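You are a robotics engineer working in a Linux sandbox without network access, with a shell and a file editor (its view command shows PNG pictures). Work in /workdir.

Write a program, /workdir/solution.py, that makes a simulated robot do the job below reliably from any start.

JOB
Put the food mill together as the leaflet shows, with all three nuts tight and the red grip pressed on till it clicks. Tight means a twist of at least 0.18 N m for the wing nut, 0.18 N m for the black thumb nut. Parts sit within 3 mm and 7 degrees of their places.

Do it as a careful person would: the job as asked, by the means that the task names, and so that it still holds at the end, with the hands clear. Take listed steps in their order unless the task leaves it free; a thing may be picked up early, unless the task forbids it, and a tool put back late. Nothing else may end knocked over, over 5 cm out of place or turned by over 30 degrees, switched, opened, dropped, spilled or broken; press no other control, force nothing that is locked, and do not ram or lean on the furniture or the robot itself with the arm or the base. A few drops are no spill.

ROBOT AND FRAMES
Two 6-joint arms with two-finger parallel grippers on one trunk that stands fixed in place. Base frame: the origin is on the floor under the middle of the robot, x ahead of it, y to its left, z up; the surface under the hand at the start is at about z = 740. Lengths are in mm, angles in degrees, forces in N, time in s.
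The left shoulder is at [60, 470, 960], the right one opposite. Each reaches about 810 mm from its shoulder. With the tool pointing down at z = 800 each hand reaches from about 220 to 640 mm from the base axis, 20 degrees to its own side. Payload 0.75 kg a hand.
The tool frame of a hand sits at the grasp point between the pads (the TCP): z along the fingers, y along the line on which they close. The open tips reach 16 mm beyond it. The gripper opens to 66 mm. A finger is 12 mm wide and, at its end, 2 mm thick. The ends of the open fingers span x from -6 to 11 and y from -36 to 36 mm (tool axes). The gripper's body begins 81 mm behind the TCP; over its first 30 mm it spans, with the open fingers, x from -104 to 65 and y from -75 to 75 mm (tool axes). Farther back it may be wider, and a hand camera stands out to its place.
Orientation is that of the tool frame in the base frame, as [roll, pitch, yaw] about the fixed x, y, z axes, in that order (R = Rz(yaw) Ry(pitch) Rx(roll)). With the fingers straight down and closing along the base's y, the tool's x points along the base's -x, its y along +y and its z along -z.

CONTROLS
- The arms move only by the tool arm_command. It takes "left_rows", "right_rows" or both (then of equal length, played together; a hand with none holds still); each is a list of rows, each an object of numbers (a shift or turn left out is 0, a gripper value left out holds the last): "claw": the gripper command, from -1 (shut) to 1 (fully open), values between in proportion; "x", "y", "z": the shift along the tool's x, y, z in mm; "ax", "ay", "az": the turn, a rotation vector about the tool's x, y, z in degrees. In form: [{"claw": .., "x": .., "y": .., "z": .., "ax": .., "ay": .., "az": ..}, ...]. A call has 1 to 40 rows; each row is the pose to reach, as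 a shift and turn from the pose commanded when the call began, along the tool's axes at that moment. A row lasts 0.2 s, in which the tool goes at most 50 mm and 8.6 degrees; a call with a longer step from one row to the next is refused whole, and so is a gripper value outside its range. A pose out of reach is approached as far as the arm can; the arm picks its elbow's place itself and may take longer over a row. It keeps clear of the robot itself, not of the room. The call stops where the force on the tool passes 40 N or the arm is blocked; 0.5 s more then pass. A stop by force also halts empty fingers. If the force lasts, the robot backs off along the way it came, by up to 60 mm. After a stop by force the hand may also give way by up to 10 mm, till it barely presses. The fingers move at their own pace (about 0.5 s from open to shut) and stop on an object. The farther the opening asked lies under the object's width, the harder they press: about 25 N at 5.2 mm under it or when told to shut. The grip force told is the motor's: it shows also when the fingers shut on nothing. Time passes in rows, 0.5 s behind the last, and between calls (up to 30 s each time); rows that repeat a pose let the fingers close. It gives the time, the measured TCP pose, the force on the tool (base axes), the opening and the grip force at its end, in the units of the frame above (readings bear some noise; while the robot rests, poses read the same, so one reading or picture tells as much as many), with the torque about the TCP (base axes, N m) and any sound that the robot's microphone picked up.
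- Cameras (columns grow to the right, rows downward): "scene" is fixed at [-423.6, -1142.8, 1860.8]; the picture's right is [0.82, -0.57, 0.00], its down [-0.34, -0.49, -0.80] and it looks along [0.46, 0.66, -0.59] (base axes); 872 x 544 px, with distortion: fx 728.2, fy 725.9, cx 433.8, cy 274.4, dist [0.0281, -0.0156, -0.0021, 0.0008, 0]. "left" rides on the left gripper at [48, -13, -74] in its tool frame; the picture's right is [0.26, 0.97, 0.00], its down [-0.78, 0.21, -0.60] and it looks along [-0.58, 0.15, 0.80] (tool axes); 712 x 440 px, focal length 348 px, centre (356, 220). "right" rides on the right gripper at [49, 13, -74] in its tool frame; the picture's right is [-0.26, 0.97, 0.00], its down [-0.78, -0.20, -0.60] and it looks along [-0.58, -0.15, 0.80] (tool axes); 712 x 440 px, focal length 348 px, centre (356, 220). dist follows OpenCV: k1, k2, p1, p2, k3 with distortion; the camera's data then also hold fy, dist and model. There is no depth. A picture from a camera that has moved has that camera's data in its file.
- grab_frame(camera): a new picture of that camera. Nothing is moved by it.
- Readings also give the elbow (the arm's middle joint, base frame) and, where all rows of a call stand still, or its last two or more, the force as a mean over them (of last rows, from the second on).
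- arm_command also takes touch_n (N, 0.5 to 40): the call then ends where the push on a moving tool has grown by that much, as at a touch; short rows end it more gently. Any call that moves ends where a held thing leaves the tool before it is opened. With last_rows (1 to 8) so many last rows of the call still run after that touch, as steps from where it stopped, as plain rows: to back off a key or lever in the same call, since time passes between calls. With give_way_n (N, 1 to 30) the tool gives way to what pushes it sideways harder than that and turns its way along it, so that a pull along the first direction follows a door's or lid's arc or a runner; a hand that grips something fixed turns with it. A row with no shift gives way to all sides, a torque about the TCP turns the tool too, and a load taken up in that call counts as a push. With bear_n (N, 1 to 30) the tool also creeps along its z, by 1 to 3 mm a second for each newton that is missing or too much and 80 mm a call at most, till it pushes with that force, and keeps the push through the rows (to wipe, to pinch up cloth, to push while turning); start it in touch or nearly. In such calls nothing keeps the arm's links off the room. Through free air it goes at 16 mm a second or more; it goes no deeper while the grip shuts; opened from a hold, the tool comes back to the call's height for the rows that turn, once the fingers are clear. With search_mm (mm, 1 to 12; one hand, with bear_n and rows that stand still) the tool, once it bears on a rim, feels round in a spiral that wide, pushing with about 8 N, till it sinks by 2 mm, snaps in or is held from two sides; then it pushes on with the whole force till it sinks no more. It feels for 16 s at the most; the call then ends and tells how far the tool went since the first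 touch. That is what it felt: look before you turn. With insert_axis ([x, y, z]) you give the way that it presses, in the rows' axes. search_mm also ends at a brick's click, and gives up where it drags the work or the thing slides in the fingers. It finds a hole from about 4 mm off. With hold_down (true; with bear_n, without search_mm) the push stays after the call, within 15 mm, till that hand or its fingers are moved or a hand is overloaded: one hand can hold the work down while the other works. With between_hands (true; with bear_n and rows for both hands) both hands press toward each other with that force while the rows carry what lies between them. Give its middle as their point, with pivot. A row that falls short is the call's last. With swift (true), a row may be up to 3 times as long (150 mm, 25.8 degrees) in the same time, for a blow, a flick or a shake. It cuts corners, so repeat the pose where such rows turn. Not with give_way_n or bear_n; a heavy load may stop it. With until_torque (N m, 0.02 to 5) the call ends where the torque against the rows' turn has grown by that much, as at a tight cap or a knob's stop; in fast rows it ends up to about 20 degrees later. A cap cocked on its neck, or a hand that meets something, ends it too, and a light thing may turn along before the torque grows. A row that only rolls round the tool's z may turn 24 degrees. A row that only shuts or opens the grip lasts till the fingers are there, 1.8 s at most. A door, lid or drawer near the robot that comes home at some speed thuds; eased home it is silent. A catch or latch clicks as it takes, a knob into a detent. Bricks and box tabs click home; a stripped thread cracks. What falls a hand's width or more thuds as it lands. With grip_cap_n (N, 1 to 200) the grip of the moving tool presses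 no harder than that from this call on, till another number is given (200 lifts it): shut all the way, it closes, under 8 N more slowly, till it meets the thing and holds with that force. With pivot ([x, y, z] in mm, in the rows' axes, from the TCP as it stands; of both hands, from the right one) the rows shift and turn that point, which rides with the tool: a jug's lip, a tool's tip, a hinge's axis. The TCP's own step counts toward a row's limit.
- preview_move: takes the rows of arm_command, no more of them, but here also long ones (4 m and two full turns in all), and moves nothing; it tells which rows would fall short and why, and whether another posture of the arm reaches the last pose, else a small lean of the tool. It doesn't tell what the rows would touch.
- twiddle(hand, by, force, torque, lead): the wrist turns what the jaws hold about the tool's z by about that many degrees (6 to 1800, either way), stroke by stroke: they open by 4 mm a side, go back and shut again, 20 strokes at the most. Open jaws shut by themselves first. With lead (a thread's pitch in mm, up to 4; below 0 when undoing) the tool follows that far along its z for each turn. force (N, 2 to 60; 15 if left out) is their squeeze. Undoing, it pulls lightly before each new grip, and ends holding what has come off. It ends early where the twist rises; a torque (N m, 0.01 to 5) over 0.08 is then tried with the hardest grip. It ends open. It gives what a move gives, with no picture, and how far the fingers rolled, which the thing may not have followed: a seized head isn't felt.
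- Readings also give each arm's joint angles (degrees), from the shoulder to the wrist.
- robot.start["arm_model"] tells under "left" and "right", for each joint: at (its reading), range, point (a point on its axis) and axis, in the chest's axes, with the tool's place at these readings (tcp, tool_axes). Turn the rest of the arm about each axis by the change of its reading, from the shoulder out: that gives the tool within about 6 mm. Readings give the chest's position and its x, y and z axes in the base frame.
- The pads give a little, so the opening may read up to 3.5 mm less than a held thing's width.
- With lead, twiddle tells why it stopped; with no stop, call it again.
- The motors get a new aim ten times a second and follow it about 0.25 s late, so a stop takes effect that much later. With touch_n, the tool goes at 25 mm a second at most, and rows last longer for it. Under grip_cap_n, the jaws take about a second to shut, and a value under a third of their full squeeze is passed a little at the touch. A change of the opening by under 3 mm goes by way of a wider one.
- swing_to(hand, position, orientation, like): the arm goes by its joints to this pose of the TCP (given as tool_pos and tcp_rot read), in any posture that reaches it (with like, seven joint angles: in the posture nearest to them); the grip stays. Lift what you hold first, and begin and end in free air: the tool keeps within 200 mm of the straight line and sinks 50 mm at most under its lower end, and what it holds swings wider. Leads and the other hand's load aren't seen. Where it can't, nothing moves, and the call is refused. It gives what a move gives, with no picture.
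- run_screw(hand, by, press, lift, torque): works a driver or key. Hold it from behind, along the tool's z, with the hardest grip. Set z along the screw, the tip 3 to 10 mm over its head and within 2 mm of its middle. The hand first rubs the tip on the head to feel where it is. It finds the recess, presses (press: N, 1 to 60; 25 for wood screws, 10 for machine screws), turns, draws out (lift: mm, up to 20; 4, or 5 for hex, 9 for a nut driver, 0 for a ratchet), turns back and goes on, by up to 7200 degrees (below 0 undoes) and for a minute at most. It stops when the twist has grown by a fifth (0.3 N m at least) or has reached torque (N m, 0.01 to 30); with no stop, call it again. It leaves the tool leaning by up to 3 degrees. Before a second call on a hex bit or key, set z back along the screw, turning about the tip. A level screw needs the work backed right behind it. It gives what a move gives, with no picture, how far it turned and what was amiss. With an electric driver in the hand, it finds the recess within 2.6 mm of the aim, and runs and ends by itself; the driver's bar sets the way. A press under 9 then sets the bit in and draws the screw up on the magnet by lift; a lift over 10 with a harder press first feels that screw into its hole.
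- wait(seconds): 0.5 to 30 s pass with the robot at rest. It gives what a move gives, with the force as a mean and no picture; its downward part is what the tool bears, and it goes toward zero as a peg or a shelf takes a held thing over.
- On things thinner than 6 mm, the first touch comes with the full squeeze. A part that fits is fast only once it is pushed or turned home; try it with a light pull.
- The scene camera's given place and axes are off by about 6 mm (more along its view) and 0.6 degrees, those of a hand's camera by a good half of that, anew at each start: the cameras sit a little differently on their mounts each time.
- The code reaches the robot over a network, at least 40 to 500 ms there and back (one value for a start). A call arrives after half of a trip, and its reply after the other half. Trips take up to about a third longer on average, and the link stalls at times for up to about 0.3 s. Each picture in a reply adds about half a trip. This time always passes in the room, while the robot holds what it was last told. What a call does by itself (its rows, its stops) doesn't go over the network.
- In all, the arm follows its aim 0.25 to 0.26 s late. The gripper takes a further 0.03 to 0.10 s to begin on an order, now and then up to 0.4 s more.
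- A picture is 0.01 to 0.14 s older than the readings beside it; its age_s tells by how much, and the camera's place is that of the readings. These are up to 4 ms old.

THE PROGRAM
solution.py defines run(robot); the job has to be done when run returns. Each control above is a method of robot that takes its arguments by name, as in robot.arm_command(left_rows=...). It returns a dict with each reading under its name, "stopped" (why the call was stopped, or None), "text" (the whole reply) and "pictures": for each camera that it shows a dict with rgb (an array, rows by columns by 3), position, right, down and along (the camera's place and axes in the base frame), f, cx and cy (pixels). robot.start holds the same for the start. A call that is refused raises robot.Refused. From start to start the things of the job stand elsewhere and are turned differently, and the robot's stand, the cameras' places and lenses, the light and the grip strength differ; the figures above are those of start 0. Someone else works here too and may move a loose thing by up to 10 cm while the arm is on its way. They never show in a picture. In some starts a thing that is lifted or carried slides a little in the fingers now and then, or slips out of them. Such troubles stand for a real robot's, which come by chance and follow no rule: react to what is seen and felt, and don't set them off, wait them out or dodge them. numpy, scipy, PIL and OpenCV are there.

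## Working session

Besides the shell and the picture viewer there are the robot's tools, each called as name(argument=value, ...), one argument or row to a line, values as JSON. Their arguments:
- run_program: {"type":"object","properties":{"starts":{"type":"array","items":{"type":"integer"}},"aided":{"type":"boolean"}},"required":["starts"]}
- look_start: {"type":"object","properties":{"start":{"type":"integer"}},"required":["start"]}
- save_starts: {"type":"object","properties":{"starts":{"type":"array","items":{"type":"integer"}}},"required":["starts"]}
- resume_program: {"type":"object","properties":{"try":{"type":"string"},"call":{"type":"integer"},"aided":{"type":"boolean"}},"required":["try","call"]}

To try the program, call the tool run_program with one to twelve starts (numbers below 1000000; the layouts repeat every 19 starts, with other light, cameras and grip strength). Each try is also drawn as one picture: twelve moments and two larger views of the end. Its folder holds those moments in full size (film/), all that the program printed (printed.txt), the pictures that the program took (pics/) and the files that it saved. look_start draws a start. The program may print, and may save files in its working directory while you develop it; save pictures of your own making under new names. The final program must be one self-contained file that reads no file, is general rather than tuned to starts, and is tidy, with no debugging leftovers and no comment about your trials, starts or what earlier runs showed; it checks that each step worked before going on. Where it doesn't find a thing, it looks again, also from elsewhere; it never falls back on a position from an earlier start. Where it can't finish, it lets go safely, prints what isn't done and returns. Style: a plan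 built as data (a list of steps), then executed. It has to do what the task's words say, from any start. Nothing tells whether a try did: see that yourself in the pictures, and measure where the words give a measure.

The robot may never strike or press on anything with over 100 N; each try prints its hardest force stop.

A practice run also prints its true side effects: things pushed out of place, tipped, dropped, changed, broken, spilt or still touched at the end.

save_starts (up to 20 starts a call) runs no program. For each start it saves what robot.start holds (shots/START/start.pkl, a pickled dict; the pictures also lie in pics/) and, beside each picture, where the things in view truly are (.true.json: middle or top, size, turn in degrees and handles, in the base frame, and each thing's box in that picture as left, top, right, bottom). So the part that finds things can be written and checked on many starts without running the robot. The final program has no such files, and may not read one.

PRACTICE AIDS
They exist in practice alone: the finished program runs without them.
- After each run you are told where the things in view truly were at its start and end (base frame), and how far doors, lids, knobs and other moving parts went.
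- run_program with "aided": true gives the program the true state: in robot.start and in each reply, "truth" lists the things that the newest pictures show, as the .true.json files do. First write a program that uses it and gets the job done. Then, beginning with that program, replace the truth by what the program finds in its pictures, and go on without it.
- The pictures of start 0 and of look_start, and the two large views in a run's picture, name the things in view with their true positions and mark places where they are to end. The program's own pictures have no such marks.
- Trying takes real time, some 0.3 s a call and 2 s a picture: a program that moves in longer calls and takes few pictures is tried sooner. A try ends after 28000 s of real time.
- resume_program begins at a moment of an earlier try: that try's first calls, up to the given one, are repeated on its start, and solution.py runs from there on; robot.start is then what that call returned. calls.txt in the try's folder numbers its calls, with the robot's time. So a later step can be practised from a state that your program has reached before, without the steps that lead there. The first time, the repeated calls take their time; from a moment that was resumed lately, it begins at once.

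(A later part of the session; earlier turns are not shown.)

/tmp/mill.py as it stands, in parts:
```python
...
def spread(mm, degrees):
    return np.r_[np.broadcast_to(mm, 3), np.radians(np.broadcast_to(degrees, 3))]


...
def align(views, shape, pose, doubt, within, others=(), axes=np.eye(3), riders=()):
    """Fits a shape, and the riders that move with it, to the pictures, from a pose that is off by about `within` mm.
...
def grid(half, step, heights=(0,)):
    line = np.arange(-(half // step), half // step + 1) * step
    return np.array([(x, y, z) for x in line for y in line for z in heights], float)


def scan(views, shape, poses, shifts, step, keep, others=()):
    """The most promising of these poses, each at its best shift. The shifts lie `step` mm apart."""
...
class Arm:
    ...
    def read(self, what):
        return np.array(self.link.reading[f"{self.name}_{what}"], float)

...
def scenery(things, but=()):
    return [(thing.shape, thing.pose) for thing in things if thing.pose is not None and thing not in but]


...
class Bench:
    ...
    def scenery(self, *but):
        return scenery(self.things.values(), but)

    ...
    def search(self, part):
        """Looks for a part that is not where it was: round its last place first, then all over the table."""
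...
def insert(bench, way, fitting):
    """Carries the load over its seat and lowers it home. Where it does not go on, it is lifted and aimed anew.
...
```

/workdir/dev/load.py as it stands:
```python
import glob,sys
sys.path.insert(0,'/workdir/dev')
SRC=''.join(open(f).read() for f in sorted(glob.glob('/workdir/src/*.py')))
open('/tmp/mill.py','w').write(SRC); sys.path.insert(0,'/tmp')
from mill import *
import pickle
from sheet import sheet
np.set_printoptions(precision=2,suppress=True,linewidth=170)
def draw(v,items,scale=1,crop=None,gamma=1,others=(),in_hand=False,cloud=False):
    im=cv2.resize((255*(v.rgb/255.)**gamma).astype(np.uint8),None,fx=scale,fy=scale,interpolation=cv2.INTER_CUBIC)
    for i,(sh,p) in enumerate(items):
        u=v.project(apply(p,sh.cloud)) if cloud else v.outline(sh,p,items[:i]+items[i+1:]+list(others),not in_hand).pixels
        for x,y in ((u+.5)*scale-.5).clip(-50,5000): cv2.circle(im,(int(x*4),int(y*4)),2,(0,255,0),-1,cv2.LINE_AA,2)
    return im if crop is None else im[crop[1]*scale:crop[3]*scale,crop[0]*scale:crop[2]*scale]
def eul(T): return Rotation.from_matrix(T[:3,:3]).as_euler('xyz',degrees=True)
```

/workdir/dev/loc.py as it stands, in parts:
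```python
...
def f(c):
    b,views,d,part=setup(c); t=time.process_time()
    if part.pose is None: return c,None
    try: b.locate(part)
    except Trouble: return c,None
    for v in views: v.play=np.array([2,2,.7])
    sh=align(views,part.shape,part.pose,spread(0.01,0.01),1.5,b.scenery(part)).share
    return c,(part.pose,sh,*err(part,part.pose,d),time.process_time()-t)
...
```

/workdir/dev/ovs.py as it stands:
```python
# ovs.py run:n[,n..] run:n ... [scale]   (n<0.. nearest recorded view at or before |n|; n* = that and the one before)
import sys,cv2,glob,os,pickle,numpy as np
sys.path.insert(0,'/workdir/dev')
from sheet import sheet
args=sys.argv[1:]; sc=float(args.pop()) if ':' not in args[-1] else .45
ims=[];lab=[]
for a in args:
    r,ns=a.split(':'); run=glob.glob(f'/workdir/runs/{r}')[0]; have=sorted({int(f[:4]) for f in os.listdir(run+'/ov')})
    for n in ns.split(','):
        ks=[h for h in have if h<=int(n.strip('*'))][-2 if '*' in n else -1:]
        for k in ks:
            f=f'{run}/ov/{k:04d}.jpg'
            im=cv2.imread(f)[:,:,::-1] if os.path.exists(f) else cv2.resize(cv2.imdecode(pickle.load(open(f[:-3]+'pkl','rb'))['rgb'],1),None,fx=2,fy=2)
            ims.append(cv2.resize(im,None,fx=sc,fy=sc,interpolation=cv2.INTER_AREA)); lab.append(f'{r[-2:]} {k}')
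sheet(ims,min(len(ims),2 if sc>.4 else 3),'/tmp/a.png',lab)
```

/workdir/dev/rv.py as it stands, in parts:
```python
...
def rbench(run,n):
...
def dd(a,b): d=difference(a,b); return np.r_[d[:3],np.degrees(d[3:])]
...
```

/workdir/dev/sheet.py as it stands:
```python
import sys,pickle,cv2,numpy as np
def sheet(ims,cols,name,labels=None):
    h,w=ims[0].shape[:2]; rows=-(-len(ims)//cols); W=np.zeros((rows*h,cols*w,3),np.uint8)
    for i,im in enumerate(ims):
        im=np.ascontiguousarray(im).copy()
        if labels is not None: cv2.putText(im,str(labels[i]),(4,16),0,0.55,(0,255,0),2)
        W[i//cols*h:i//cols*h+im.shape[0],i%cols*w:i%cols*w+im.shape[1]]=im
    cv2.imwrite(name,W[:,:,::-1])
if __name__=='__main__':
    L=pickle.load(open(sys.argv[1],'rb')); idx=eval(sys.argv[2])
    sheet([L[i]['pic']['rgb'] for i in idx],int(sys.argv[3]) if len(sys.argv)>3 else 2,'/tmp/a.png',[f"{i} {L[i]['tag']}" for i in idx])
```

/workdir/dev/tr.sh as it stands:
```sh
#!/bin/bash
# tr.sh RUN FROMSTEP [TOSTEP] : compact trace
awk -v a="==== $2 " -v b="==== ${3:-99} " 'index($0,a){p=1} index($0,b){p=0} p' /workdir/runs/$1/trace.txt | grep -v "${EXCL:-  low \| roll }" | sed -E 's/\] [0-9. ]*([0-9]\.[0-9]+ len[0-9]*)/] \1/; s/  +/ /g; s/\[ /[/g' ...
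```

run_program(
  starts=[164,165,166,167,168,169,170,171,172,173,174,175],
  aided=true,
)

```text
start 164: the program ran to its end; ended at 1295 s after 612 calls; force stops 0; side effects: none; picture: runs/038_start164/film.png
truly, at the start (base frame, mm): food mill hopper middle [439.0, 154.0, 806.0], turned -92.0 degrees; sieve disc middle [314.0, 368.0, 758.0], turned 9.0 degrees; mill paddle middle [565.0, 440.0, 800.0], turned 32.0 degrees; spacer sleeve middle [421.0, 452.0, 770.0], turned 13.0 degrees; bridge bar middle [423.0, -270.0, 750.0], turned -111.0 degrees; mill crank middle [408.0, -3.0, 759.0], turned -168.0 degrees; wing nut middle [486.0, -64.0, 757.0], turned -93.0 degrees; wing nut middle [589.0, -190.0, 757.0], turned -77.0 degrees; black thumb nut middle [280.0, -19.0, 748.0], turned -109.0 degrees; blue drying board middle [472.0, -118.0, 744.0], turned -93.0 degrees; blue drying board middle [457.0, 417.0, 753.0], turned -95.0 degrees
truly, at the end (base frame, mm): food mill hopper middle [386.0, 136.0, 806.0], turned -87.0 degrees; sieve disc middle [346.0, 135.0, 794.0], turned -17.0 degrees; mill paddle middle [347.0, 134.0, 838.0], turned 131.0 degrees; spacer sleeve middle [347.0, 134.0, 830.0], turned 90.0 degrees; bridge bar middle [348.0, 134.0, 856.0], turned 93.0 degrees; mill crank middle [372.0, 109.0, 875.0], turned -44.0 degrees; wing nut middle [341.0, 240.0, 868.0], turned 112.0 degrees; wing nut middle [353.0, 28.0, 868.0], turned -112.0 degrees; black thumb nut middle [349.0, 132.0, 887.0], turned -44.0 degrees; red crank grip middle [398.0, 85.0, 889.0], turned -23.0 degrees; blue drying board middle [457.0, 417.0, 753.0], turned -95.0 degrees
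DONE 612 calls 1295 s, cpu 139

start 165: the program ran to its end; ended at 1325 s after 628 calls; force stops 0; side effects: none; picture: runs/038_start165/film.png
truly, at the start (base frame, mm): food mill hopper middle [460.0, 8.0, 806.0], turned -95.0 degrees; sieve disc middle [280.0, 225.0, 758.0], turned -69.0 degrees; mill paddle middle [376.0, 414.0, 792.0], turned -151.0 degrees; spacer sleeve middle [548.0, 336.0, 770.0], turned 113.0 degrees; bridge bar middle [536.0, -440.0, 744.0], turned 24.0 degrees; mill crank middle [279.0, 2.0, 752.0], turned 103.0 degrees; wing nut middle [393.0, -277.0, 757.0], turned -59.0 degrees; wing nut middle [651.0, -314.0, 748.0], turned -83.0 degrees; black thumb nut middle [648.0, -256.0, 748.0], turned -58.0 degrees; red crank grip middle [270.0, -131.0, 759.0], turned 17.0 degrees; blue drying board middle [443.0, 269.0, 753.0], turned -92.0 degrees; blue drying board middle [456.0, -270.0, 744.0], turned -90.0 degrees
truly, at the end (base frame, mm): food mill hopper middle [410.0, 39.0, 806.0], turned -97.0 degrees; sieve disc middle [370.0, 44.0, 794.0], turned -92.0 degrees; mill paddle middle [370.0, 43.0, 838.0], turned -153.0 degrees; spacer sleeve middle [371.0, 43.0, 830.0], turned 175.0 degrees; bridge bar middle [371.0, 44.0, 856.0], turned 83.0 degrees; mill crank middle [388.0, 15.0, 876.0], turned -58.0 degrees; wing nut middle [384.0, 149.0, 868.0], turned -152.0 degrees; wing nut middle [359.0, -62.0, 868.0], turned -62.0 degrees; black thumb nut middle [370.0, 43.0, 886.0], turned -100.0 degrees; red crank grip middle [406.0, -14.0, 891.0], turned -28.0 degrees; blue drying board middle [443.0, 269.0, 753.0], turned -92.0 degrees; blue drying board middle [456.0, -270.0, 744.0], turned -90.0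 degrees
DONE 628 calls 1325 s, cpu 133

start 166: the program ran to its end; ended at 1407 s after 661 calls; force stops 0; side effects: none; picture: runs/038_start166/film.png
truly, at the start (base frame, mm): food mill hopper middle [445.0, 93.0, 806.0], turned -90.0 degrees; sieve disc middle [337.0, 364.0, 758.0], turned -94.0 degrees; mill paddle middle [586.0, 300.0, 800.0], turned -59.0 degrees; spacer sleeve middle [472.0, 446.0, 770.0], turned -39.0 degrees; bridge bar middle [619.0, -267.0, 753.0], turned 156.0 degrees; mill crank middle [321.0, -83.0, 759.0], turned -1.0 degrees; wing nut middle [369.0, -218.0, 757.0], turned 115.0 degrees; wing nut middle [552.0, -61.0, 752.0], turned 89.0 degrees; black thumb nut middle [515.0, -159.0, 757.0], turned 162.0 degrees; red crank grip middle [408.0, -108.0, 768.0], turned -169.0 degrees; blue drying board middle [483.0, -173.0, 744.0], turned -91.0 degrees; blue drying board middle [461.0, 358.0, 753.0], turned -88.0 degrees
truly, at the end (base frame, mm): food mill hopper middle [389.0, 116.0, 806.0], turned -99.0 degrees; sieve disc middle [351.0, 120.0, 794.0], turned -132.0 degrees; mill paddle middle [351.0, 121.0, 838.0], turned -64.0 degrees; spacer sleeve middle [351.0, 121.0, 830.0], turned -96.0 degrees; bridge bar middle [351.0, 121.0, 856.0], turned -99.0 degrees; mill crank middle [369.0, 92.0, 876.0], turned -58.0 degrees; wing nut middle [366.0, 227.0, 868.0], turned 85.0 degrees; wing nut middle [335.0, 17.0, 868.0], turned 131.0 degrees; black thumb nut middle [351.0, 121.0, 886.0], turned 103.0 degrees; red crank grip middle [387.0, 63.0, 891.0], turned -134.0 degrees; blue drying board middle [461.0, 358.0, 753.0], turned -88.0 degrees
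screw on the first wing nut: the first wing nut does not sit in its place
DONE 661 calls 1407 s, cpu 172

start 167: the program ran to its end; ended at 1597 s after 609 calls; force stops 0; side effects: none; picture: runs/038_start167/film.png
truly, at the start (base frame, mm): food mill hopper middle [476.0, 150.0, 806.0], turned -90.0 degrees; sieve disc middle [322.0, 369.0, 758.0], turned -149.0 degrees; mill paddle middle [573.0, 432.0, 800.0], turned 132.0 degrees; spacer sleeve middle [446.0, 292.0, 761.0], turned 89.0 degrees; bridge bar middle [549.0, -232.0, 752.0], turned -150.0 degrees; mill crank middle [541.0, -20.0, 761.0], turned 46.0 degrees; wing nut middle [401.0, -285.0, 748.0], turned -101.0 degrees; wing nut middle [331.0, -16.0, 757.0], turned -43.0 degrees; black thumb nut middle [378.0, -18.0, 757.0], turned -180.0 degrees; red crank grip middle [280.0, 48.0, 759.0], turned -133.0 degrees; blue drying board middle [456.0, -120.0, 744.0], turned -90.0 degrees
truly, at the end (base frame, mm): food mill hopper middle [394.0, 94.0, 806.0], turned -83.0 degrees; sieve disc middle [356.0, 90.0, 794.0], turned 173.0 degrees; mill paddle middle [357.0, 90.0, 838.0], turned 70.0 degrees; spacer sleeve middle [357.0, 91.0, 830.0], turned 23.0 degrees; bridge bar middle [356.0, 90.0, 856.0], turned -83.0 degrees; mill crank middle [542.0, -20.0, 761.0], turned 46.0 degrees; wing nut middle [369.0, -16.0, 868.0], turned -163.0 degrees; wing nut middle [331.0, -16.0, 757.0], turned -43.0 degrees; black thumb nut middle [378.0, -18.0, 757.0], turned -180.0 degrees; red crank grip middle [352.0, -142.0, 768.0], turned -103.0 degrees; blue drying board middle [456.0, 420.0, 753.0], turned -90.0 degrees
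screw on the second wing nut: the second wing nut has moved
screw on the second wing nut: the second wing nut has moved
screw on the second wing nut: the second wing nut has moved
screw on the second wing nut: the second wing nut has moved
screw on the second wing nut: the second wing nut has moved
screw on the second wing nut: the second wing nut has moved
screw on the second wing nut: the second wing nut has moved
screw on the second wing nut: the second wing nut has moved
NOT DONE: screw on the second wing nut

start 168: the program ran to its end; ended at 1637 s after 800 calls; force stops 0; side effects: none; picture: runs/038_start168/film.png
truly, at the start (base frame, mm): food mill hopper middle [526.0, 0.0, 806.0], turned -90.0 degrees; sieve disc middle [430.0, 192.0, 758.0], turned -14.0 degrees; mill paddle middle [532.0, 445.0, 791.0], turned 176.0 degrees; spacer sleeve middle [605.0, 351.0, 770.0], turned -106.0 degrees; bridge bar middle [520.0, -337.0, 753.0], turned -3.0 degrees; mill crank middle [551.0, -237.0, 761.0], turned -91.0 degrees; wing nut middle [364.0, -55.0, 748.0], turned 100.0 degrees; wing nut middle [669.0, -185.0, 757.0], turned -85.0 degrees; black thumb nut middle [590.0, -456.0, 748.0], turned 14.0 degrees; red crank grip middle [413.0, -260.0, 768.0], turned 120.0 degrees; blue drying board middle [506.0, 270.0, 753.0], turned -90.0 degrees; blue drying board middle [524.0, -267.0, 744.0], turned -93.0 degrees
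truly, at the end (base frame, mm): food mill hopper middle [442.0, -45.0, 806.0], turned -86.0 degrees; sieve disc middle [403.0, -49.0, 794.0], turned 170.0 degrees; mill paddle middle [403.0, -49.0, 838.0], turned -105.0 degrees; spacer sleeve middle [403.0, -49.0, 830.0], turned -31.0 degrees; bridge bar middle [404.0, -48.0, 856.0], turned 94.0 degrees; mill crank middle [370.0, -43.0, 876.0], turned 170.0 degrees; wing nut middle [411.0, -153.0, 868.0], turned 114.0 degrees; wing nut middle [397.0, 58.0, 868.0], turned -54.0 degrees
set the crank on the square: the crank has moved
screw on the thumb nut: the thumb nut does not sit in its place
screw on the thumb nut: the thumb nut does not sit in its place
DONE 800 calls 1636 s, cpu 159

start 169: the program ran to its end; ended at 1619 s after 681 calls; force stops 0; side effects: none; picture: runs/038_start169/film.png
truly, at the start (base frame, mm): food mill hopper middle [476.0, 50.0, 806.0], turned -90.0 degrees; sieve disc middle [453.0, 276.0, 758.0], turned -135.0 degrees; mill paddle middle [587.0, 257.0, 800.0], turned 179.0 degrees; spacer sleeve middle [322.0, 472.0, 761.0], turned -39.0 degrees; bridge bar middle [570.0, -323.0, 752.0], turned 98.0 degrees; mill crank middle [386.0, -181.0, 761.0], turned -99.0 degrees; wing nut middle [555.0, -121.0, 757.0], turned 1.0 degrees; wing nut middle [503.0, -79.0, 746.0], turned -3.0 degrees; black thumb nut middle [433.0, -115.0, 757.0], turned 20.0 degrees; red crank grip middle [474.0, -394.0, 759.0], turned -89.0 degrees; blue drying board middle [468.0, -204.0, 744.0], turned -87.0 degrees; blue drying board middle [479.0, 306.0, 753.0], turned -91.0 degrees
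truly, at the end (base frame, mm): food mill hopper middle [409.0, 42.0, 806.0], turned -97.0 degrees; sieve disc middle [370.0, 46.0, 794.0], turned -159.0 degrees; mill paddle middle [370.0, 46.0, 838.0], turned 128.0 degrees; spacer sleeve middle [369.0, 45.0, 830.0], turned -83.0 degrees; bridge bar middle [371.0, 47.0, 856.0], turned -97.0 degrees; mill crank middle [345.0, 23.0, 876.0], turned -137.0 degrees; wing nut middle [383.0, 152.0, 868.0], turned -34.0 degrees; wing nut middle [358.0, -59.0, 868.0], turned -96.0 degrees; black thumb nut middle [369.0, 46.0, 886.0], turned -65.0 degrees; red crank grip middle [320.0, -1.0, 891.0], turned -44.0 degrees; blue drying board middle [479.0, 306.0, 753.0], turned -91.0 degrees
set the crank on the square: something slipped out of the right hand
screw on the thumb nut: something slipped out of the left hand
DONE 681 calls 1619 s, cpu 152

start 170: the program ran to its end; ended at 1283 s after 614 calls; force stops 0; side effects: none; picture: runs/038_start170/film.png
truly, at the start (base frame, mm): food mill hopper middle [524.0, 49.0, 806.0], turned 89.0 degrees; sieve disc middle [308.0, 268.0, 758.0], turned -152.0 degrees; mill paddle middle [516.0, 457.0, 792.0], turned -111.0 degrees; spacer sleeve middle [375.0, 399.0, 770.0], turned -17.0 degrees; bridge bar middle [498.0, -402.0, 744.0], turned 150.0 degrees; mill crank middle [326.0, -13.0, 752.0], turned -96.0 degrees; wing nut middle [347.0, -158.0, 757.0], turned 121.0 degrees; wing nut middle [387.0, -273.0, 757.0], turned 140.0 degrees; black thumb nut middle [412.0, -104.0, 757.0], turned 4.0 degrees; red crank grip middle [321.0, 96.0, 759.0], turned -172.0 degrees; blue drying board middle [485.0, -201.0, 744.0], turned -88.0 degrees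; blue drying board middle [461.0, 314.0, 753.0], turned -93.0 degrees
truly, at the end (base frame, mm): food mill hopper middle [315.0, 50.0, 806.0], turned 85.0 degrees; bridge bar middle [353.0, 47.0, 856.0], turned -95.0 degrees; mill crank middle [376.0, 23.0, 876.0], turned -47.0 degrees; wing nut middle [362.0, 153.0, 868.0], turned 32.0 degrees; wing nut middle [344.0, -59.0, 868.0], turned 120.0 degrees; black thumb nut middle [353.0, 47.0, 886.0], turned -164.0 degrees; red crank grip middle [400.0, -2.0, 891.0], turned 178.0 degrees; blue drying board middle [461.0, 314.0, 753.0], turned -93.0 degrees
DONE 614 calls 1283 s, cpu 131

start 171: the program ran to its end; ended at 1159 s after 549 calls; force stops 0; side effects: none; picture: runs/038_start171/film.png
truly, at the start (base frame, mm): food mill hopper middle [420.0, 100.0, 806.0], turned -93.0 degrees; sieve disc middle [290.0, 323.0, 758.0], turned 27.0 degrees; mill paddle middle [465.0, 413.0, 800.0], turned 11.0 degrees; spacer sleeve middle [352.0, 427.0, 770.0], turned 28.0 degrees; bridge bar middle [335.0, -300.0, 751.0], turned -55.0 degrees; mill crank middle [332.0, -113.0, 761.0], turned 148.0 degrees; wing nut middle [564.0, -270.0, 749.0], turned 145.0 degrees; wing nut middle [265.0, -67.0, 757.0], turned 90.0 degrees; black thumb nut middle [452.0, -165.0, 757.0], turned 29.0 degrees; red crank grip middle [538.0, -68.0, 768.0], turned 115.0 degrees; blue drying board middle [398.0, -162.0, 744.0], turned -89.0 degrees; blue drying board middle [406.0, 370.0, 753.0], turned -90.0 degrees; mill leaflet middle [732.0, 44.0, 873.0], turned -91.0 degrees
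truly, at the end (base frame, mm): food mill hopper middle [423.0, 107.0, 806.0], turned -94.0 degrees; sieve disc middle [384.0, 110.0, 794.0], turned 7.0 degrees; mill paddle middle [383.0, 109.0, 838.0], turned 33.0 degrees; spacer sleeve middle [383.0, 110.0, 830.0], turned 73.0 degrees; bridge bar middle [384.0, 110.0, 856.0], turned 86.0 degrees; mill crank middle [404.0, 83.0, 876.0], turned -53.0 degrees; wing nut middle [378.0, 4.0, 868.0], turned 152.0 degrees; wing nut middle [392.0, 216.0, 868.0], turned 31.0 degrees; black thumb nut middle [383.0, 109.0, 886.0], turned -64.0 degrees; red crank grip middle [425.0, 55.0, 891.0], turned 121.0 degrees; blue drying board middle [406.0, 370.0, 753.0], turned -90.0 degrees
DONE 549 calls 1159 s, cpu 129

start 172: the program ran to its end; ended at 1174 s after 552 calls; force stops 0; side effects: none; picture: runs/038_start172/film.png
truly, at the start (base frame, mm): food mill hopper middle [483.0, 18.0, 806.0], turned -86.0 degrees; sieve disc middle [318.0, 280.0, 758.0], turned 105.0 degrees; mill paddle middle [602.0, 234.0, 800.0], turned -50.0 degrees; spacer sleeve middle [426.0, 402.0, 751.0], turned 2.0 degrees; bridge bar middle [489.0, -478.0, 744.0], turned -4.0 degrees; mill crank middle [312.0, -192.0, 761.0], turned -151.0 degrees; wing nut middle [494.0, -152.0, 752.0], turned 91.0 degrees; wing nut middle [492.0, -254.0, 757.0], turned 166.0 degrees; black thumb nut middle [280.0, -54.0, 748.0], turned 17.0 degrees; red crank grip middle [436.0, -267.0, 768.0], turned 95.0 degrees; blue drying board middle [456.0, 270.0, 753.0], turned -90.0 degrees; blue drying board middle [463.0, -266.0, 744.0], turned -88.0 degrees
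truly, at the end (base frame, mm): food mill hopper middle [442.0, 30.0, 806.0], turned -92.0 degrees; sieve disc middle [403.0, 32.0, 794.0], turned 90.0 degrees; mill paddle middle [404.0, 31.0, 838.0], turned 121.0 degrees; spacer sleeve middle [404.0, 31.0, 830.0], turned 113.0 degrees; bridge bar middle [403.0, 32.0, 856.0], turned -92.0 degrees; mill crank middle [424.0, 4.0, 876.0], turned -54.0 degrees; wing nut middle [408.0, 137.0, 868.0], turned -43.0 degrees; wing nut middle [399.0, -75.0, 868.0], turned 162.0 degrees; black thumb nut middle [404.0, 31.0, 887.0], turned 49.0 degrees; red crank grip middle [444.0, -24.0, 890.0], turned 85.0 degrees; blue drying board middle [456.0, 270.0, 753.0], turned -90.0 degrees; blue drying board middle [463.0, -266.0, 744.0], turned -88.0 degrees
DONE 552 calls 1174 s, cpu 132

start 173: the program ran to its end; ended at 1403 s after 664 calls; force stops 0; side effects: none; picture: runs/038_start173/film.png
truly, at the start (base frame, mm): food mill hopper middle [400.0, 34.0, 806.0], turned 88.0 degrees; sieve disc middle [363.0, 384.0, 758.0], turned -118.0 degrees; mill paddle middle [538.0, 241.0, 800.0], turned 93.0 degrees; spacer sleeve middle [598.0, 75.0, 761.0], turned -167.0 degrees; bridge bar middle [486.0, -397.0, 744.0], turned 18.0 degrees; mill crank middle [418.0, -290.0, 761.0], turned 3.0 degrees; wing nut middle [431.0, -91.0, 746.0], turned 173.0 degrees; wing nut middle [368.0, -150.0, 757.0], turned 99.0 degrees; black thumb nut middle [375.0, -207.0, 757.0], turned 10.0 degrees; red crank grip middle [314.0, -307.0, 768.0], turned -173.0 degrees; blue drying board middle [448.0, -216.0, 744.0], turned -92.0 degrees; blue drying board middle [491.0, 321.0, 753.0], turned -79.0 degrees
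truly, at the end (base frame, mm): food mill hopper middle [328.0, 60.0, 806.0], turned 88.0 degrees; sieve disc middle [365.0, 58.0, 794.0], turned 102.0 degrees; mill paddle middle [365.0, 57.0, 838.0], turned 119.0 degrees; spacer sleeve middle [366.0, 58.0, 830.0], turned -143.0 degrees; bridge bar middle [366.0, 58.0, 856.0], turned -93.0 degrees; mill crank middle [384.0, 29.0, 876.0], turned -56.0 degrees; wing nut middle [362.0, -48.0, 868.0], turned 151.0 degrees; black thumb nut middle [366.0, 57.0, 887.0], turned -88.0 degrees; red crank grip middle [404.0, 1.0, 890.0], turned -97.0 degrees; blue drying board middle [491.0, 321.0, 753.0], turned -79.0 degrees
lay the disc in the hopper: the disc is gone from the fingers
lay the disc in the hopper: something slipped out of the left hand
DONE 664 calls 1403 s, cpu 144

start 174: the program ran to its end; ended at 1643 s after 745 calls; force stops 0; side effects: none; picture: runs/038_start174/film.png
truly, at the start (base frame, mm): food mill hopper middle [476.0, 100.0, 806.0], turned -90.0 degrees; sieve disc middle [365.0, 312.0, 758.0], turned 7.0 degrees; mill paddle middle [518.0, 458.0, 800.0], turned -94.0 degrees; spacer sleeve middle [648.0, 204.0, 761.0], turned -96.0 degrees; bridge bar middle [482.0, -302.0, 751.0], turned 79.0 degrees; mill crank middle [575.0, -73.0, 761.0], turned 26.0 degrees; wing nut middle [333.0, -315.0, 748.0], turned 160.0 degrees; wing nut middle [305.0, 67.0, 748.0], turned 1.0 degrees; black thumb nut middle [350.0, -128.0, 757.0], turned -81.0 degrees; red crank grip middle [290.0, 136.0, 759.0], turned -180.0 degrees; blue drying board middle [440.0, -155.0, 744.0], turned -92.0 degrees; blue drying board middle [450.0, 374.0, 753.0], turned -85.0 degrees
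truly, at the end (base frame, mm): food mill hopper middle [412.0, 83.0, 806.0], turned -87.0 degrees; sieve disc middle [372.0, 82.0, 794.0], turned -7.0 degrees; mill paddle middle [372.0, 82.0, 838.0], turned 34.0 degrees; bridge bar middle [373.0, 81.0, 856.0], turned -87.0 degrees; mill crank middle [346.0, 61.0, 876.0], turned -141.0 degrees; wing nut middle [379.0, -25.0, 868.0], turned -116.0 degrees; black thumb nut middle [372.0, 82.0, 886.0], turned 27.0 degrees; red crank grip middle [319.0, 39.0, 891.0], turned 94.0 degrees; blue drying board middle [451.0, 374.0, 753.0], turned -85.0 degrees
stand the hopper within reach: the second wing nut has moved
screw on the second wing nut: the fingers did not shut on the second wing nut as they should
press the grip on: the grip was not heard to click
DONE 745 calls 1642 s, cpu 208

start 175: the program ran to its end; ended at 1236 s after 591 calls; force stops 0; side effects: none; picture: runs/038_start175/film.png
truly, at the start (base frame, mm): food mill hopper middle [521.0, 122.0, 806.0], turned 91.0 degrees; sieve disc middle [627.0, 444.0, 758.0], turned 107.0 degrees; mill paddle middle [481.0, 505.0, 793.0], turned -147.0 degrees; spacer sleeve middle [341.0, 267.0, 761.0], turned -11.0 degrees; bridge bar middle [519.0, -231.0, 753.0], turned -1.0 degrees; mill crank middle [509.0, -56.0, 761.0], turned -100.0 degrees; wing nut middle [394.0, -322.0, 748.0], turned 10.0 degrees; wing nut middle [601.0, -132.0, 757.0], turned -137.0 degrees; black thumb nut middle [578.0, -276.0, 754.0], turned -93.0 degrees; red crank grip middle [517.0, -327.0, 759.0], turned 37.0 degrees; blue drying board middle [520.0, -161.0, 744.0], turned -91.0 degrees; blue drying board middle [535.0, 369.0, 753.0], turned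 -92.0 degrees
truly, at the end (base frame, mm): food mill hopper middle [374.0, 44.0, 806.0], turned 91.0 degrees; sieve disc middle [412.0, 45.0, 794.0], turned 44.0 degrees; mill paddle middle [412.0, 45.0, 838.0], turned -137.0 degrees; spacer sleeve middle [412.0, 46.0, 830.0], turned 76.0 degrees; bridge bar middle [412.0, 46.0, 856.0], turned 91.0 degrees; mill crank middle [437.0, 23.0, 876.0], turned -42.0 degrees; wing nut middle [411.0, 151.0, 868.0], turned -77.0 degrees; wing nut middle [415.0, -61.0, 868.0], turned -162.0 degrees; black thumb nut middle [412.0, 45.0, 887.0], turned -35.0 degrees; red crank grip middle [463.0, -1.0, 890.0], turned 101.0 degrees; blue drying board middle [535.0, 369.0, 753.0], turned -92.0 degrees
DONE 591 calls 1236 s, cpu 130
```

```bash
cd /workdir; bash dev/tr.sh 038_start167 8 | grep -v "found\|mill" | head -24; ls runs/038_start167/ov | grep jpg | awk -F. '$1>395 && $1<470' | tr '\n' ' '
```

```text
[344 759s] ==== 8 screw on the second wing nut (cpu 96)
[350 772s] locate second wing nut [332.1 -21.6 750.4] t1 [-2. -2. 1.3 2.5 -0.1 -0.6] 0.64 len712 | true-off [1. -5.5 1.8] tilt 0 z [749.0, 766.0]
[350 772s] take second wing nut right cost 10.1 hold 11 tilt 49->49 open 47/47 to [346.9 190.7 868.4] t0
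[353 801s] TROUBLE Trouble('the second wing nut has moved') <last_look:1845 <shut_on:1853 <w:2398 <take:1870 <take:2449 <put_on:2181
[360 819s] SEARCH second wing nut
[396 906s] locate second wing nut [332.7 -20.9 749.7] t0 False 0.64 0.41 0.33 0.64 0.24 0.72 0.72 len555 | true-off [1.7 -4.9 1.1] tilt 0 z [749.0, 766.0]
[396 906s] take second wing nut right cost 12.2 hold 11 tilt 49->49 open 47/47 to [346.9 191.5 867.4] t0
[400 940s] TROUBLE Trouble('the second wing nut has moved') <last_look:1845 <shut_on:1853 <w:2398 <take:1870 <take:2449 <put_on:2181
[408 959s] SEARCH second wing nut
[443 1039s] locate second wing nut [332. -21.8 750.1] t0 False 0.68 0.46 0.35 0.68 0.43 0.68 0.68 len642 | true-off [0.9 -5.8 1.5] tilt 0 z [749.0, 766.0]
[443 1039s] take second wing nut right cost 14.0 hold 11 tilt 49->49 open 47/47 to [348.1 191.3 867.5] t0
[446 1072s] TROUBLE Trouble('the second wing nut has moved') <last_look:1845 <shut_on:1853 <w:2398 <take:1870 <take:2449 <put_on:2181
[454 1092s] SEARCH second wing nut
[464 1120s] locate second wing nut [332.9 -21.5 749.9] t1 False 0.68 0.46 0.37 0.68 0.67 0.68 0.68 len620 | true-off [1.8 -5.5 1.3] tilt 0 z [749.0, 766.0]
[464 1120s] take second wing nut right cost 16.6 hold 11 tilt 49->49 open 47/47 to [347. 193.4 867.3] t0
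[467 1149s] TROUBLE Trouble('the second wing nut has moved') <last_look:1845 <shut_on:1853 <w:2398 <take:1870 <take:2449 <put_on:2181
[476 1170s] SEARCH second wing nut
[512 1256s] parallax 29
[512 1256s] locate second wing nut [332.4 -20. 749.8] t0 False 0.72 0.53 0.31 0.72 0.25 0.73 0.72 len554 | true-off [1.4 -4. 1.2] tilt 0 z [749.0, 766.0]
[512 1256s] take second wing nut right cost 19.3 hold 11 tilt 49->49 open 47/47 to [347.1 191.3 867.9] t0
[516 1292s] TROUBLE Trouble('the second wing nut has moved') <last_look:1845 <shut_on:1853 <w:2398 <take:1870 <take:2449 <put_on:2181
[523 1311s] SEARCH second wing nut
[560 1406s] locate second wing nut [332.4 -20.1 750.3] t0 False 0.67 0.56 0.36 0.67 0.36 0.67 0.67 len637 | true-off [1.3 -4.1 1.7] tilt 0 z [749.0, 766.0]
[560 1406s] take second wing nut right cost 21.4 hold 11 tilt 49->49 open 47/47 to [345.7 191.9 867.2] t0
0396.jpg 0400.jpg 0406.jpg 0408.jpg 0412.jpg 0414.jpg 0416.jpg 0418.jpg 0420.jpg 0422.jpg 0424.jpg 0426.jpg 0428.jpg 0430.jpg 0433.jpg 0435.jpg 0437.jpg 0439.jpg 0441.jpg 0443.jpg 0446.jpg 0451.jpg 0454.jpg 0458.jpg 0460.jpg 0462.jpg 0464.jpg 0467.jpg 
```

```bash
cd /workdir/dev && export OMP_NUM_THREADS=1 OPENBLAS_NUM_THREADS=1 && python ovs.py 038_start167:350,353,400,446 0.5; cat > /tmp/t.py <<'EOF'
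import sys; sys.path.insert(0,'/workdir/dev')
from rv import *
for n in (353,400,446,467,516):
    b,v,held,d=rbench('038_start167',n); part=b.things['second wing nut']; others=b.scenery(part); doubt=spread((1, 1, 0.3), (0.5, 0.5, 1.5))
    st=[part.pose] + scan([v], part.shape, [part.pose], grid(6, 1, (-1.5, 0, 1.5)), 1, 1, others)
    print(n,[ (round(f.share,2),round(f.length),dd(f.pose,part.pose).round(1).tolist()) for f in [align([v], part.shape, s, doubt, 1.5, others) for s in st]])
    st=scan([v], part.shape, [part.pose], grid(14, 1, (-4,-2, 0, 2,4)), 1, 1, others)
    print('   ',[ (round(f.share,2),round(f.length),dd(f.pose,part.pose).round(1).tolist()) for f in [align([v], part.shape, s, spread(3,5), 1.5, others) for s in st]])
EOF
python /tmp/t.py
```

```text
353 [(np.float64(0.05), 476, [0.5, -0.1, 0.0, -0.0, -0.0, 0.0]), (np.float64(0.16), 459, [-1.4, -7.0, -1.7, 0.0, 0.0, 0.3])]
    [(np.float64(0.59), 451, [-3.0, -9.6, -2.5, -0.8, 1.1, -0.1])]
400 [(np.float64(0.08), 472, [0.3, -0.6, -0.1, 0.0, -0.0, 0.0]), (np.float64(0.2), 434, [-0.7, -6.4, -1.6, 0.0, 0.1, 0.0])]
    [(np.float64(0.61), 420, [-2.3, -7.8, -2.8, -0.7, 0.6, 1.2])]
446 [(np.float64(0.09), 482, [0.6, -0.7, -0.1, 0.0, -0.0, -0.0]), (np.float64(0.2), 454, [-1.2, -6.5, -1.6, -0.0, 0.0, 0.2])]
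    [(np.float64(0.61), 451, [-2.6, -8.9, -2.2, -1.0, 0.8, 0.2])]
467 [(np.float64(0.08), 482, [-0.3, -0.2, -0.1, -0.0, -0.0, 0.1]), (np.float64(0.16), 448, [-2.0, -6.2, -1.6, 0.0, 0.0, 0.1])]
    [(np.float64(0.6), 420, [-2.9, -6.7, -3.2, -0.2, 1.4, 1.7])]
516 [(np.float64(0.05), 468, [0.5, -0.1, 0.0, 0.0, 0.0, -0.1]), (np.float64(0.11), 440, [-0.2, -6.1, -1.5, 0.0, -0.0, 0.2])]
    [(np.float64(0.58), 419, [-2.0, -8.5, -3.3, -0.7, 0.4, 1.3])]
```

View /tmp/a.png

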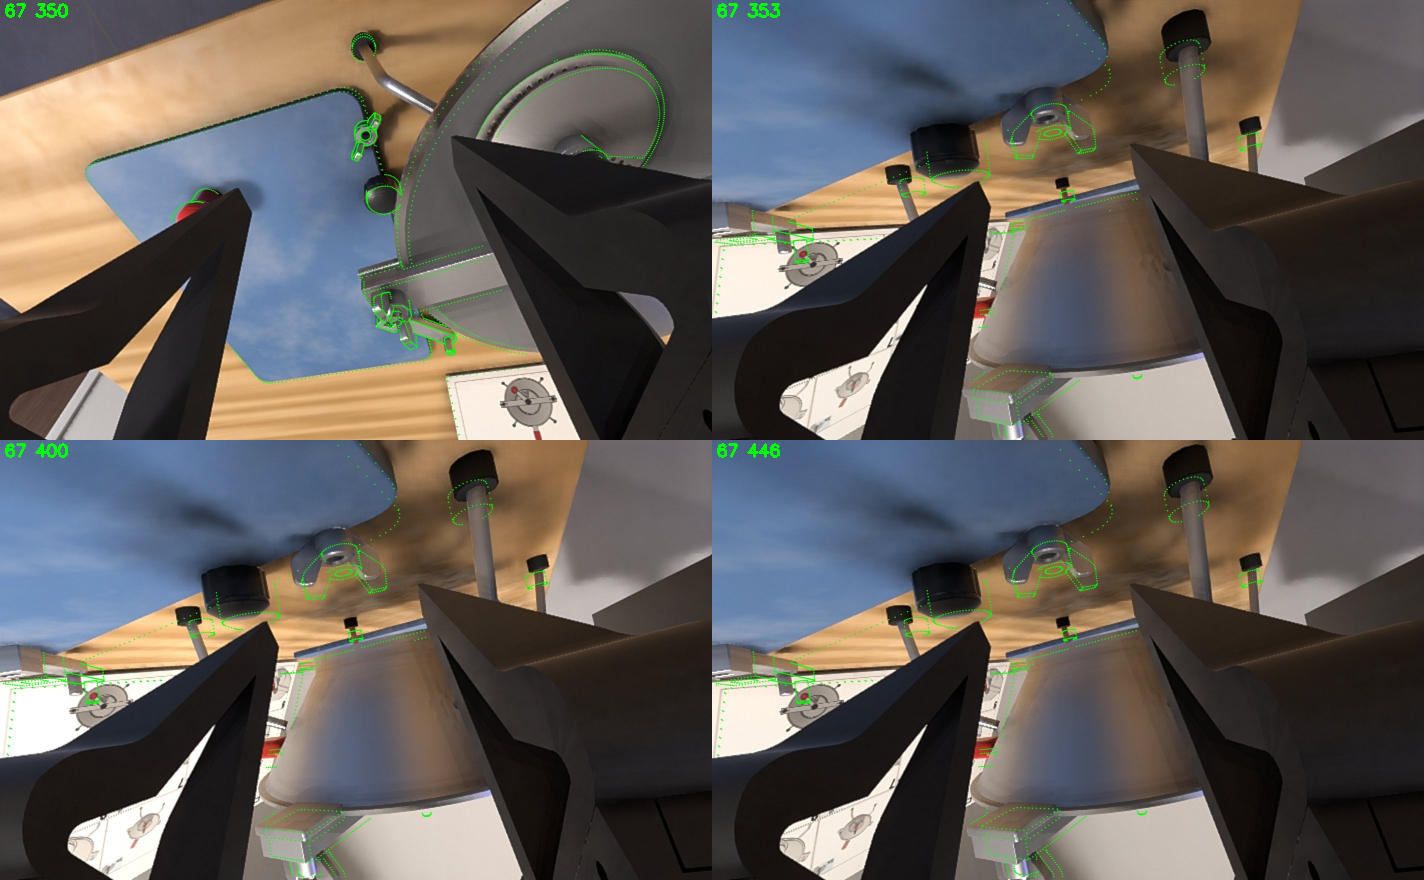

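```bash
cd /workdir && cat > /tmp/t.py <<'EOF'
import glob,re,numpy as np,collections
D=collections.defaultdict(list)
for f in glob.glob('/workdir/runs/03[3-8]_*/trace.txt'):
    cur=None; L=open(f).read().splitlines()
    for l in L+['====']:
        m=re.search(r'\] take (.*?) (left|right) cost (\S+).*tilt (\d+)->(\d+)',l)
        if (m or '====' in l) and cur: D[cur].append(None); cur=None
        if m: cur=min(int(m[4])//14*14,70); nm=m[1]
        if 'TROUBLE' in l and cur is not None:
            if 'purpose' not in l: D[cur].append(f[-19:-10]+':'+re.search(r"\('(.*?)'",l)[1][:45])
            cur=None
for k in sorted(D): print(k,len(D[k]),sum(x is not None for x in D[k]),[x for x in D[k] if x][:12] if k>=28 else '')
EOF
python /tmp/t.py; grep -h calibrate runs/038_start167/trace.txt; bash dev/tr.sh 038_start167 1 8 | grep "locate\|track\|take" | cut -c1-150 | head -30
```

```text
[  39   64s] calibrate [0.21, 0.17]
[  39   64s] calibrate [0.59, 0.69]
[  59  114s] calibrate [0.74, 0.76, 0.74]
[  59  114s] calibrate [0.75, 0.75, 0.77]
[64 152s] locate grip [282.7 46.5 740.9] t0 [-0.2 1.2 1.1 -0.2 0.4 0.3] 0.72 len805 | true-off [2.7 -1.4 1. ] tilt 0 z [740.0, 778.0]
[64 152s] take grip right cost 0.8 hold 27 tilt 7->7 open 43/43 to [350. -150. 748.9] t0
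[87 200s] track True [-1.9 1.5 -0. 0.2 0.1 0.3] z0.2 best 0.74 first 0.73 len1955
[114 260s] locate disc [326.8 367.5 749.5] t0 [-0.1 0.6 -0.1 -0.1 0.4 -1.4] 0.87 len1990 | true-off [4.8 -1.5 1.1] tilt 0 z [749.0, 768.0]
[114 260s] take disc left cost 0.2 hold 11 tilt 0->0 open 30/30 to [357. 86.4 784.3] t0
[125 280s] track True [0.5 0.1 1.4 -0. 0.1 0.1] z1.7 best 0.86 first 0.86 len1136
[128 284s] track True [0. 0. 0. 0. 0. -0.] z1.7 best 0.00 first 0.00 len0
[144 315s] locate paddle [578.7 427.9 749. ] t0 [0.4 -0.3 0.2 -0.1 -0.1 -0.1] 0.76 len1981 | true-off [5.7 -4. -0. ] tilt 0 z [749.0, 851.0]
[144 315s] take paddle left cost 0.2 hold 62 tilt 0->0 open 28/28 to [357. 87.5 787.4] t0
[161 344s] track True [0.9 -1.4 0.3 -0.1 0.1 0.3] z0.5 best 0.81 first 0.80 len1160
[164 348s] track True [-0.9 1. 0.5 -0. -0. -0.1] z1.0 best 0.89 first 0.88 len1227
[183 384s] locate sleeve [450. 290.1 740.5] t0 [-0.8 1.5 0.5 0.4 0. -0. ] 0.79 len791 | true-off [4. -1.9 0.5] tilt 0 z [740.0, 782.0]
[183 384s] take sleeve left cost 0.4 hold 31 tilt 0->0 open 38/38 to [356. 86.6 809.7] t0
[193 402s] track True [0.5 -0.3 0.4 0.1 0. 0.1] z0.6 best 0.78 first 0.78 len1547
[196 405s] track True [-0. -0. 0.6 0. 0.1 -0.2] z1.1 best 0.79 first 0.79 len1809
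[222 453s] locate bar [549.5 -238.2 748.7] t6 [-0.7 -0.8 -0.5 0.5 0.3 0.1] 0.80 len2050 | true-off [0.5 -6.7 0.6] tilt 7 z [740.0, 764.0]
[222 453s] take bar right cost 5.1 hold 3.9 tilt 25->21 open 38/38 to [357.2 87.4 852.3] t0
[232 474s] track True [0.2 -2.2 1.2 -0.1 0.1 0.3] z1.5 best 0.83 first 0.82 len1510
[235 478s] track True [0.2 -0.7 0.5 0.4 -0.1 0.1] z2.0 best 0.81 first 0.81 len1562
[269 551s] locate first wing nut [399.9 -292. 740.4] t0 [-2.1 -2.8 -0.7 -1.7 0.7 0.5] 0.68 len775 | true-off [-1.1 -7. 0.8] tilt 0 z [740.0, 757.0]
[269 551s] take first wing nut right cost 1.0 hold 4.5 tilt 7->7 open 30/30 to [369.4 -18. 866.8] t0
[284 576s] track True [0.3 -1.9 0.9 0.1 0.1 0.1] z1.5 best 0.76 first 0.76 len2070
[287 580s] track True [0. 0.3 1.6 0.2 -0.1 -0. ] z3.1 best 0.76 first 0.75 len1749
[302 609s] track True [0.6 -1.4 2.5 0.6 0.3 -0.1] z1.4 best 0.69 first 0.64 len2397Traceback (most recent call last):
  File "/tmp/t.py", line 10, in <module>
    if 'purpose' not in l: D[cur].append(f[-19:-10]+':'+re.search(r"\('(.*?)'",l)[1][:45])
                                                        ~~~~~~~~~~~~~~~~~~~~~~~~~^^^
TypeError: 'NoneType' object is not subscriptable
```

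```bash
cd /workdir && sed -i "s/re.search(r\"\\\\('(.\*?)'\",l)\[1\]\[:45\]/l.split('(',1)[1][1:40]/" /tmp/t.py && python /tmp/t.py; cd dev; python - <<'EOF'
import pickle,numpy as np
np.set_printoptions(precision=2,suppress=True,linewidth=200)
st=pickle.load(open('/workdir/runs/038_start167/state3.pkl','rb'))
for a in st['arms']: e=a[0]; print(np.degrees(e[:6]),np.degrees(e[6:12]),e[12:15],np.degrees(e[15:18]),e[18:21],np.degrees(e[21:]))
for n in (348,350,353): print(np.degrees(pickle.load(open(f'/workdir/runs/038_start167/ov/{n:04d}.pkl','rb'))['joints']))
EOF
```

```text
0 20 20 
14 231 14 
28 118 9 ['3_start95:the thumb nut is not where it seemed to', "_start115:the second wing nut has moved')  <shut_", '_start123:something slipped out of the right hand', '_start121:something slipped out of the right hand', '_start154:the fingers did not shut on the first w', '_start154:the fingers did not shut on the first w', '_start163:the right arm stopped: stopped in row 1', '_start166:the first wing nut does not sit in its ', '_start152:something slipped out of the right hand']
42 62 16 ['3_start95:a pose is out of the right arm\'s reach"', '3_start95:a pose is out of the right arm\'s reach"', "_start121:the right hand has no free way')  <rout", '_start107:a pose is out of the right arm\'s reach"', '_start107:a pose is out of the right arm\'s reach"', "_start167:the second wing nut has moved')  <last_", "_start167:the second wing nut has moved')  <last_", "_start167:the second wing nut has moved')  <last_", "_start167:the second wing nut has moved')  <last_", "_start167:the second wing nut has moved')  <last_", "_start167:the second wing nut has moved')  <last_", "_start167:the second wing nut has moved')  <last_"]
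56 1 1 ["_start121:something slipped out of the left hand'"]
[-0.08 -0.01  0.01  1.83 -1.69  0.41] [ 0.   -0.01  0.02 -0.01 -0.19  0.  ] [0.08 2.24 1.27] [-0.07  0.13  0.  ] [ 3.29 -0.92 -2.5 ] [-0.15  0.45 -0.79]
[-0.11  0.62  1.35 -0.98 -1.13  0.13] [ 0.   -0.02 -0.09 -0.09  0.08  0.  ] [-0.08 -2.23  8.18] [-0.03 -0.21 -0.  ] [ 3.29  5.43 -2.87] [0.33 0.18 0.3 ]Traceback (most recent call last):
  File "<stdin>", line 5, in <module>
FileNotFoundError: [Errno 2] No such file or directory: '/workdir/runs/038_start167/ov/0348.pkl'
```

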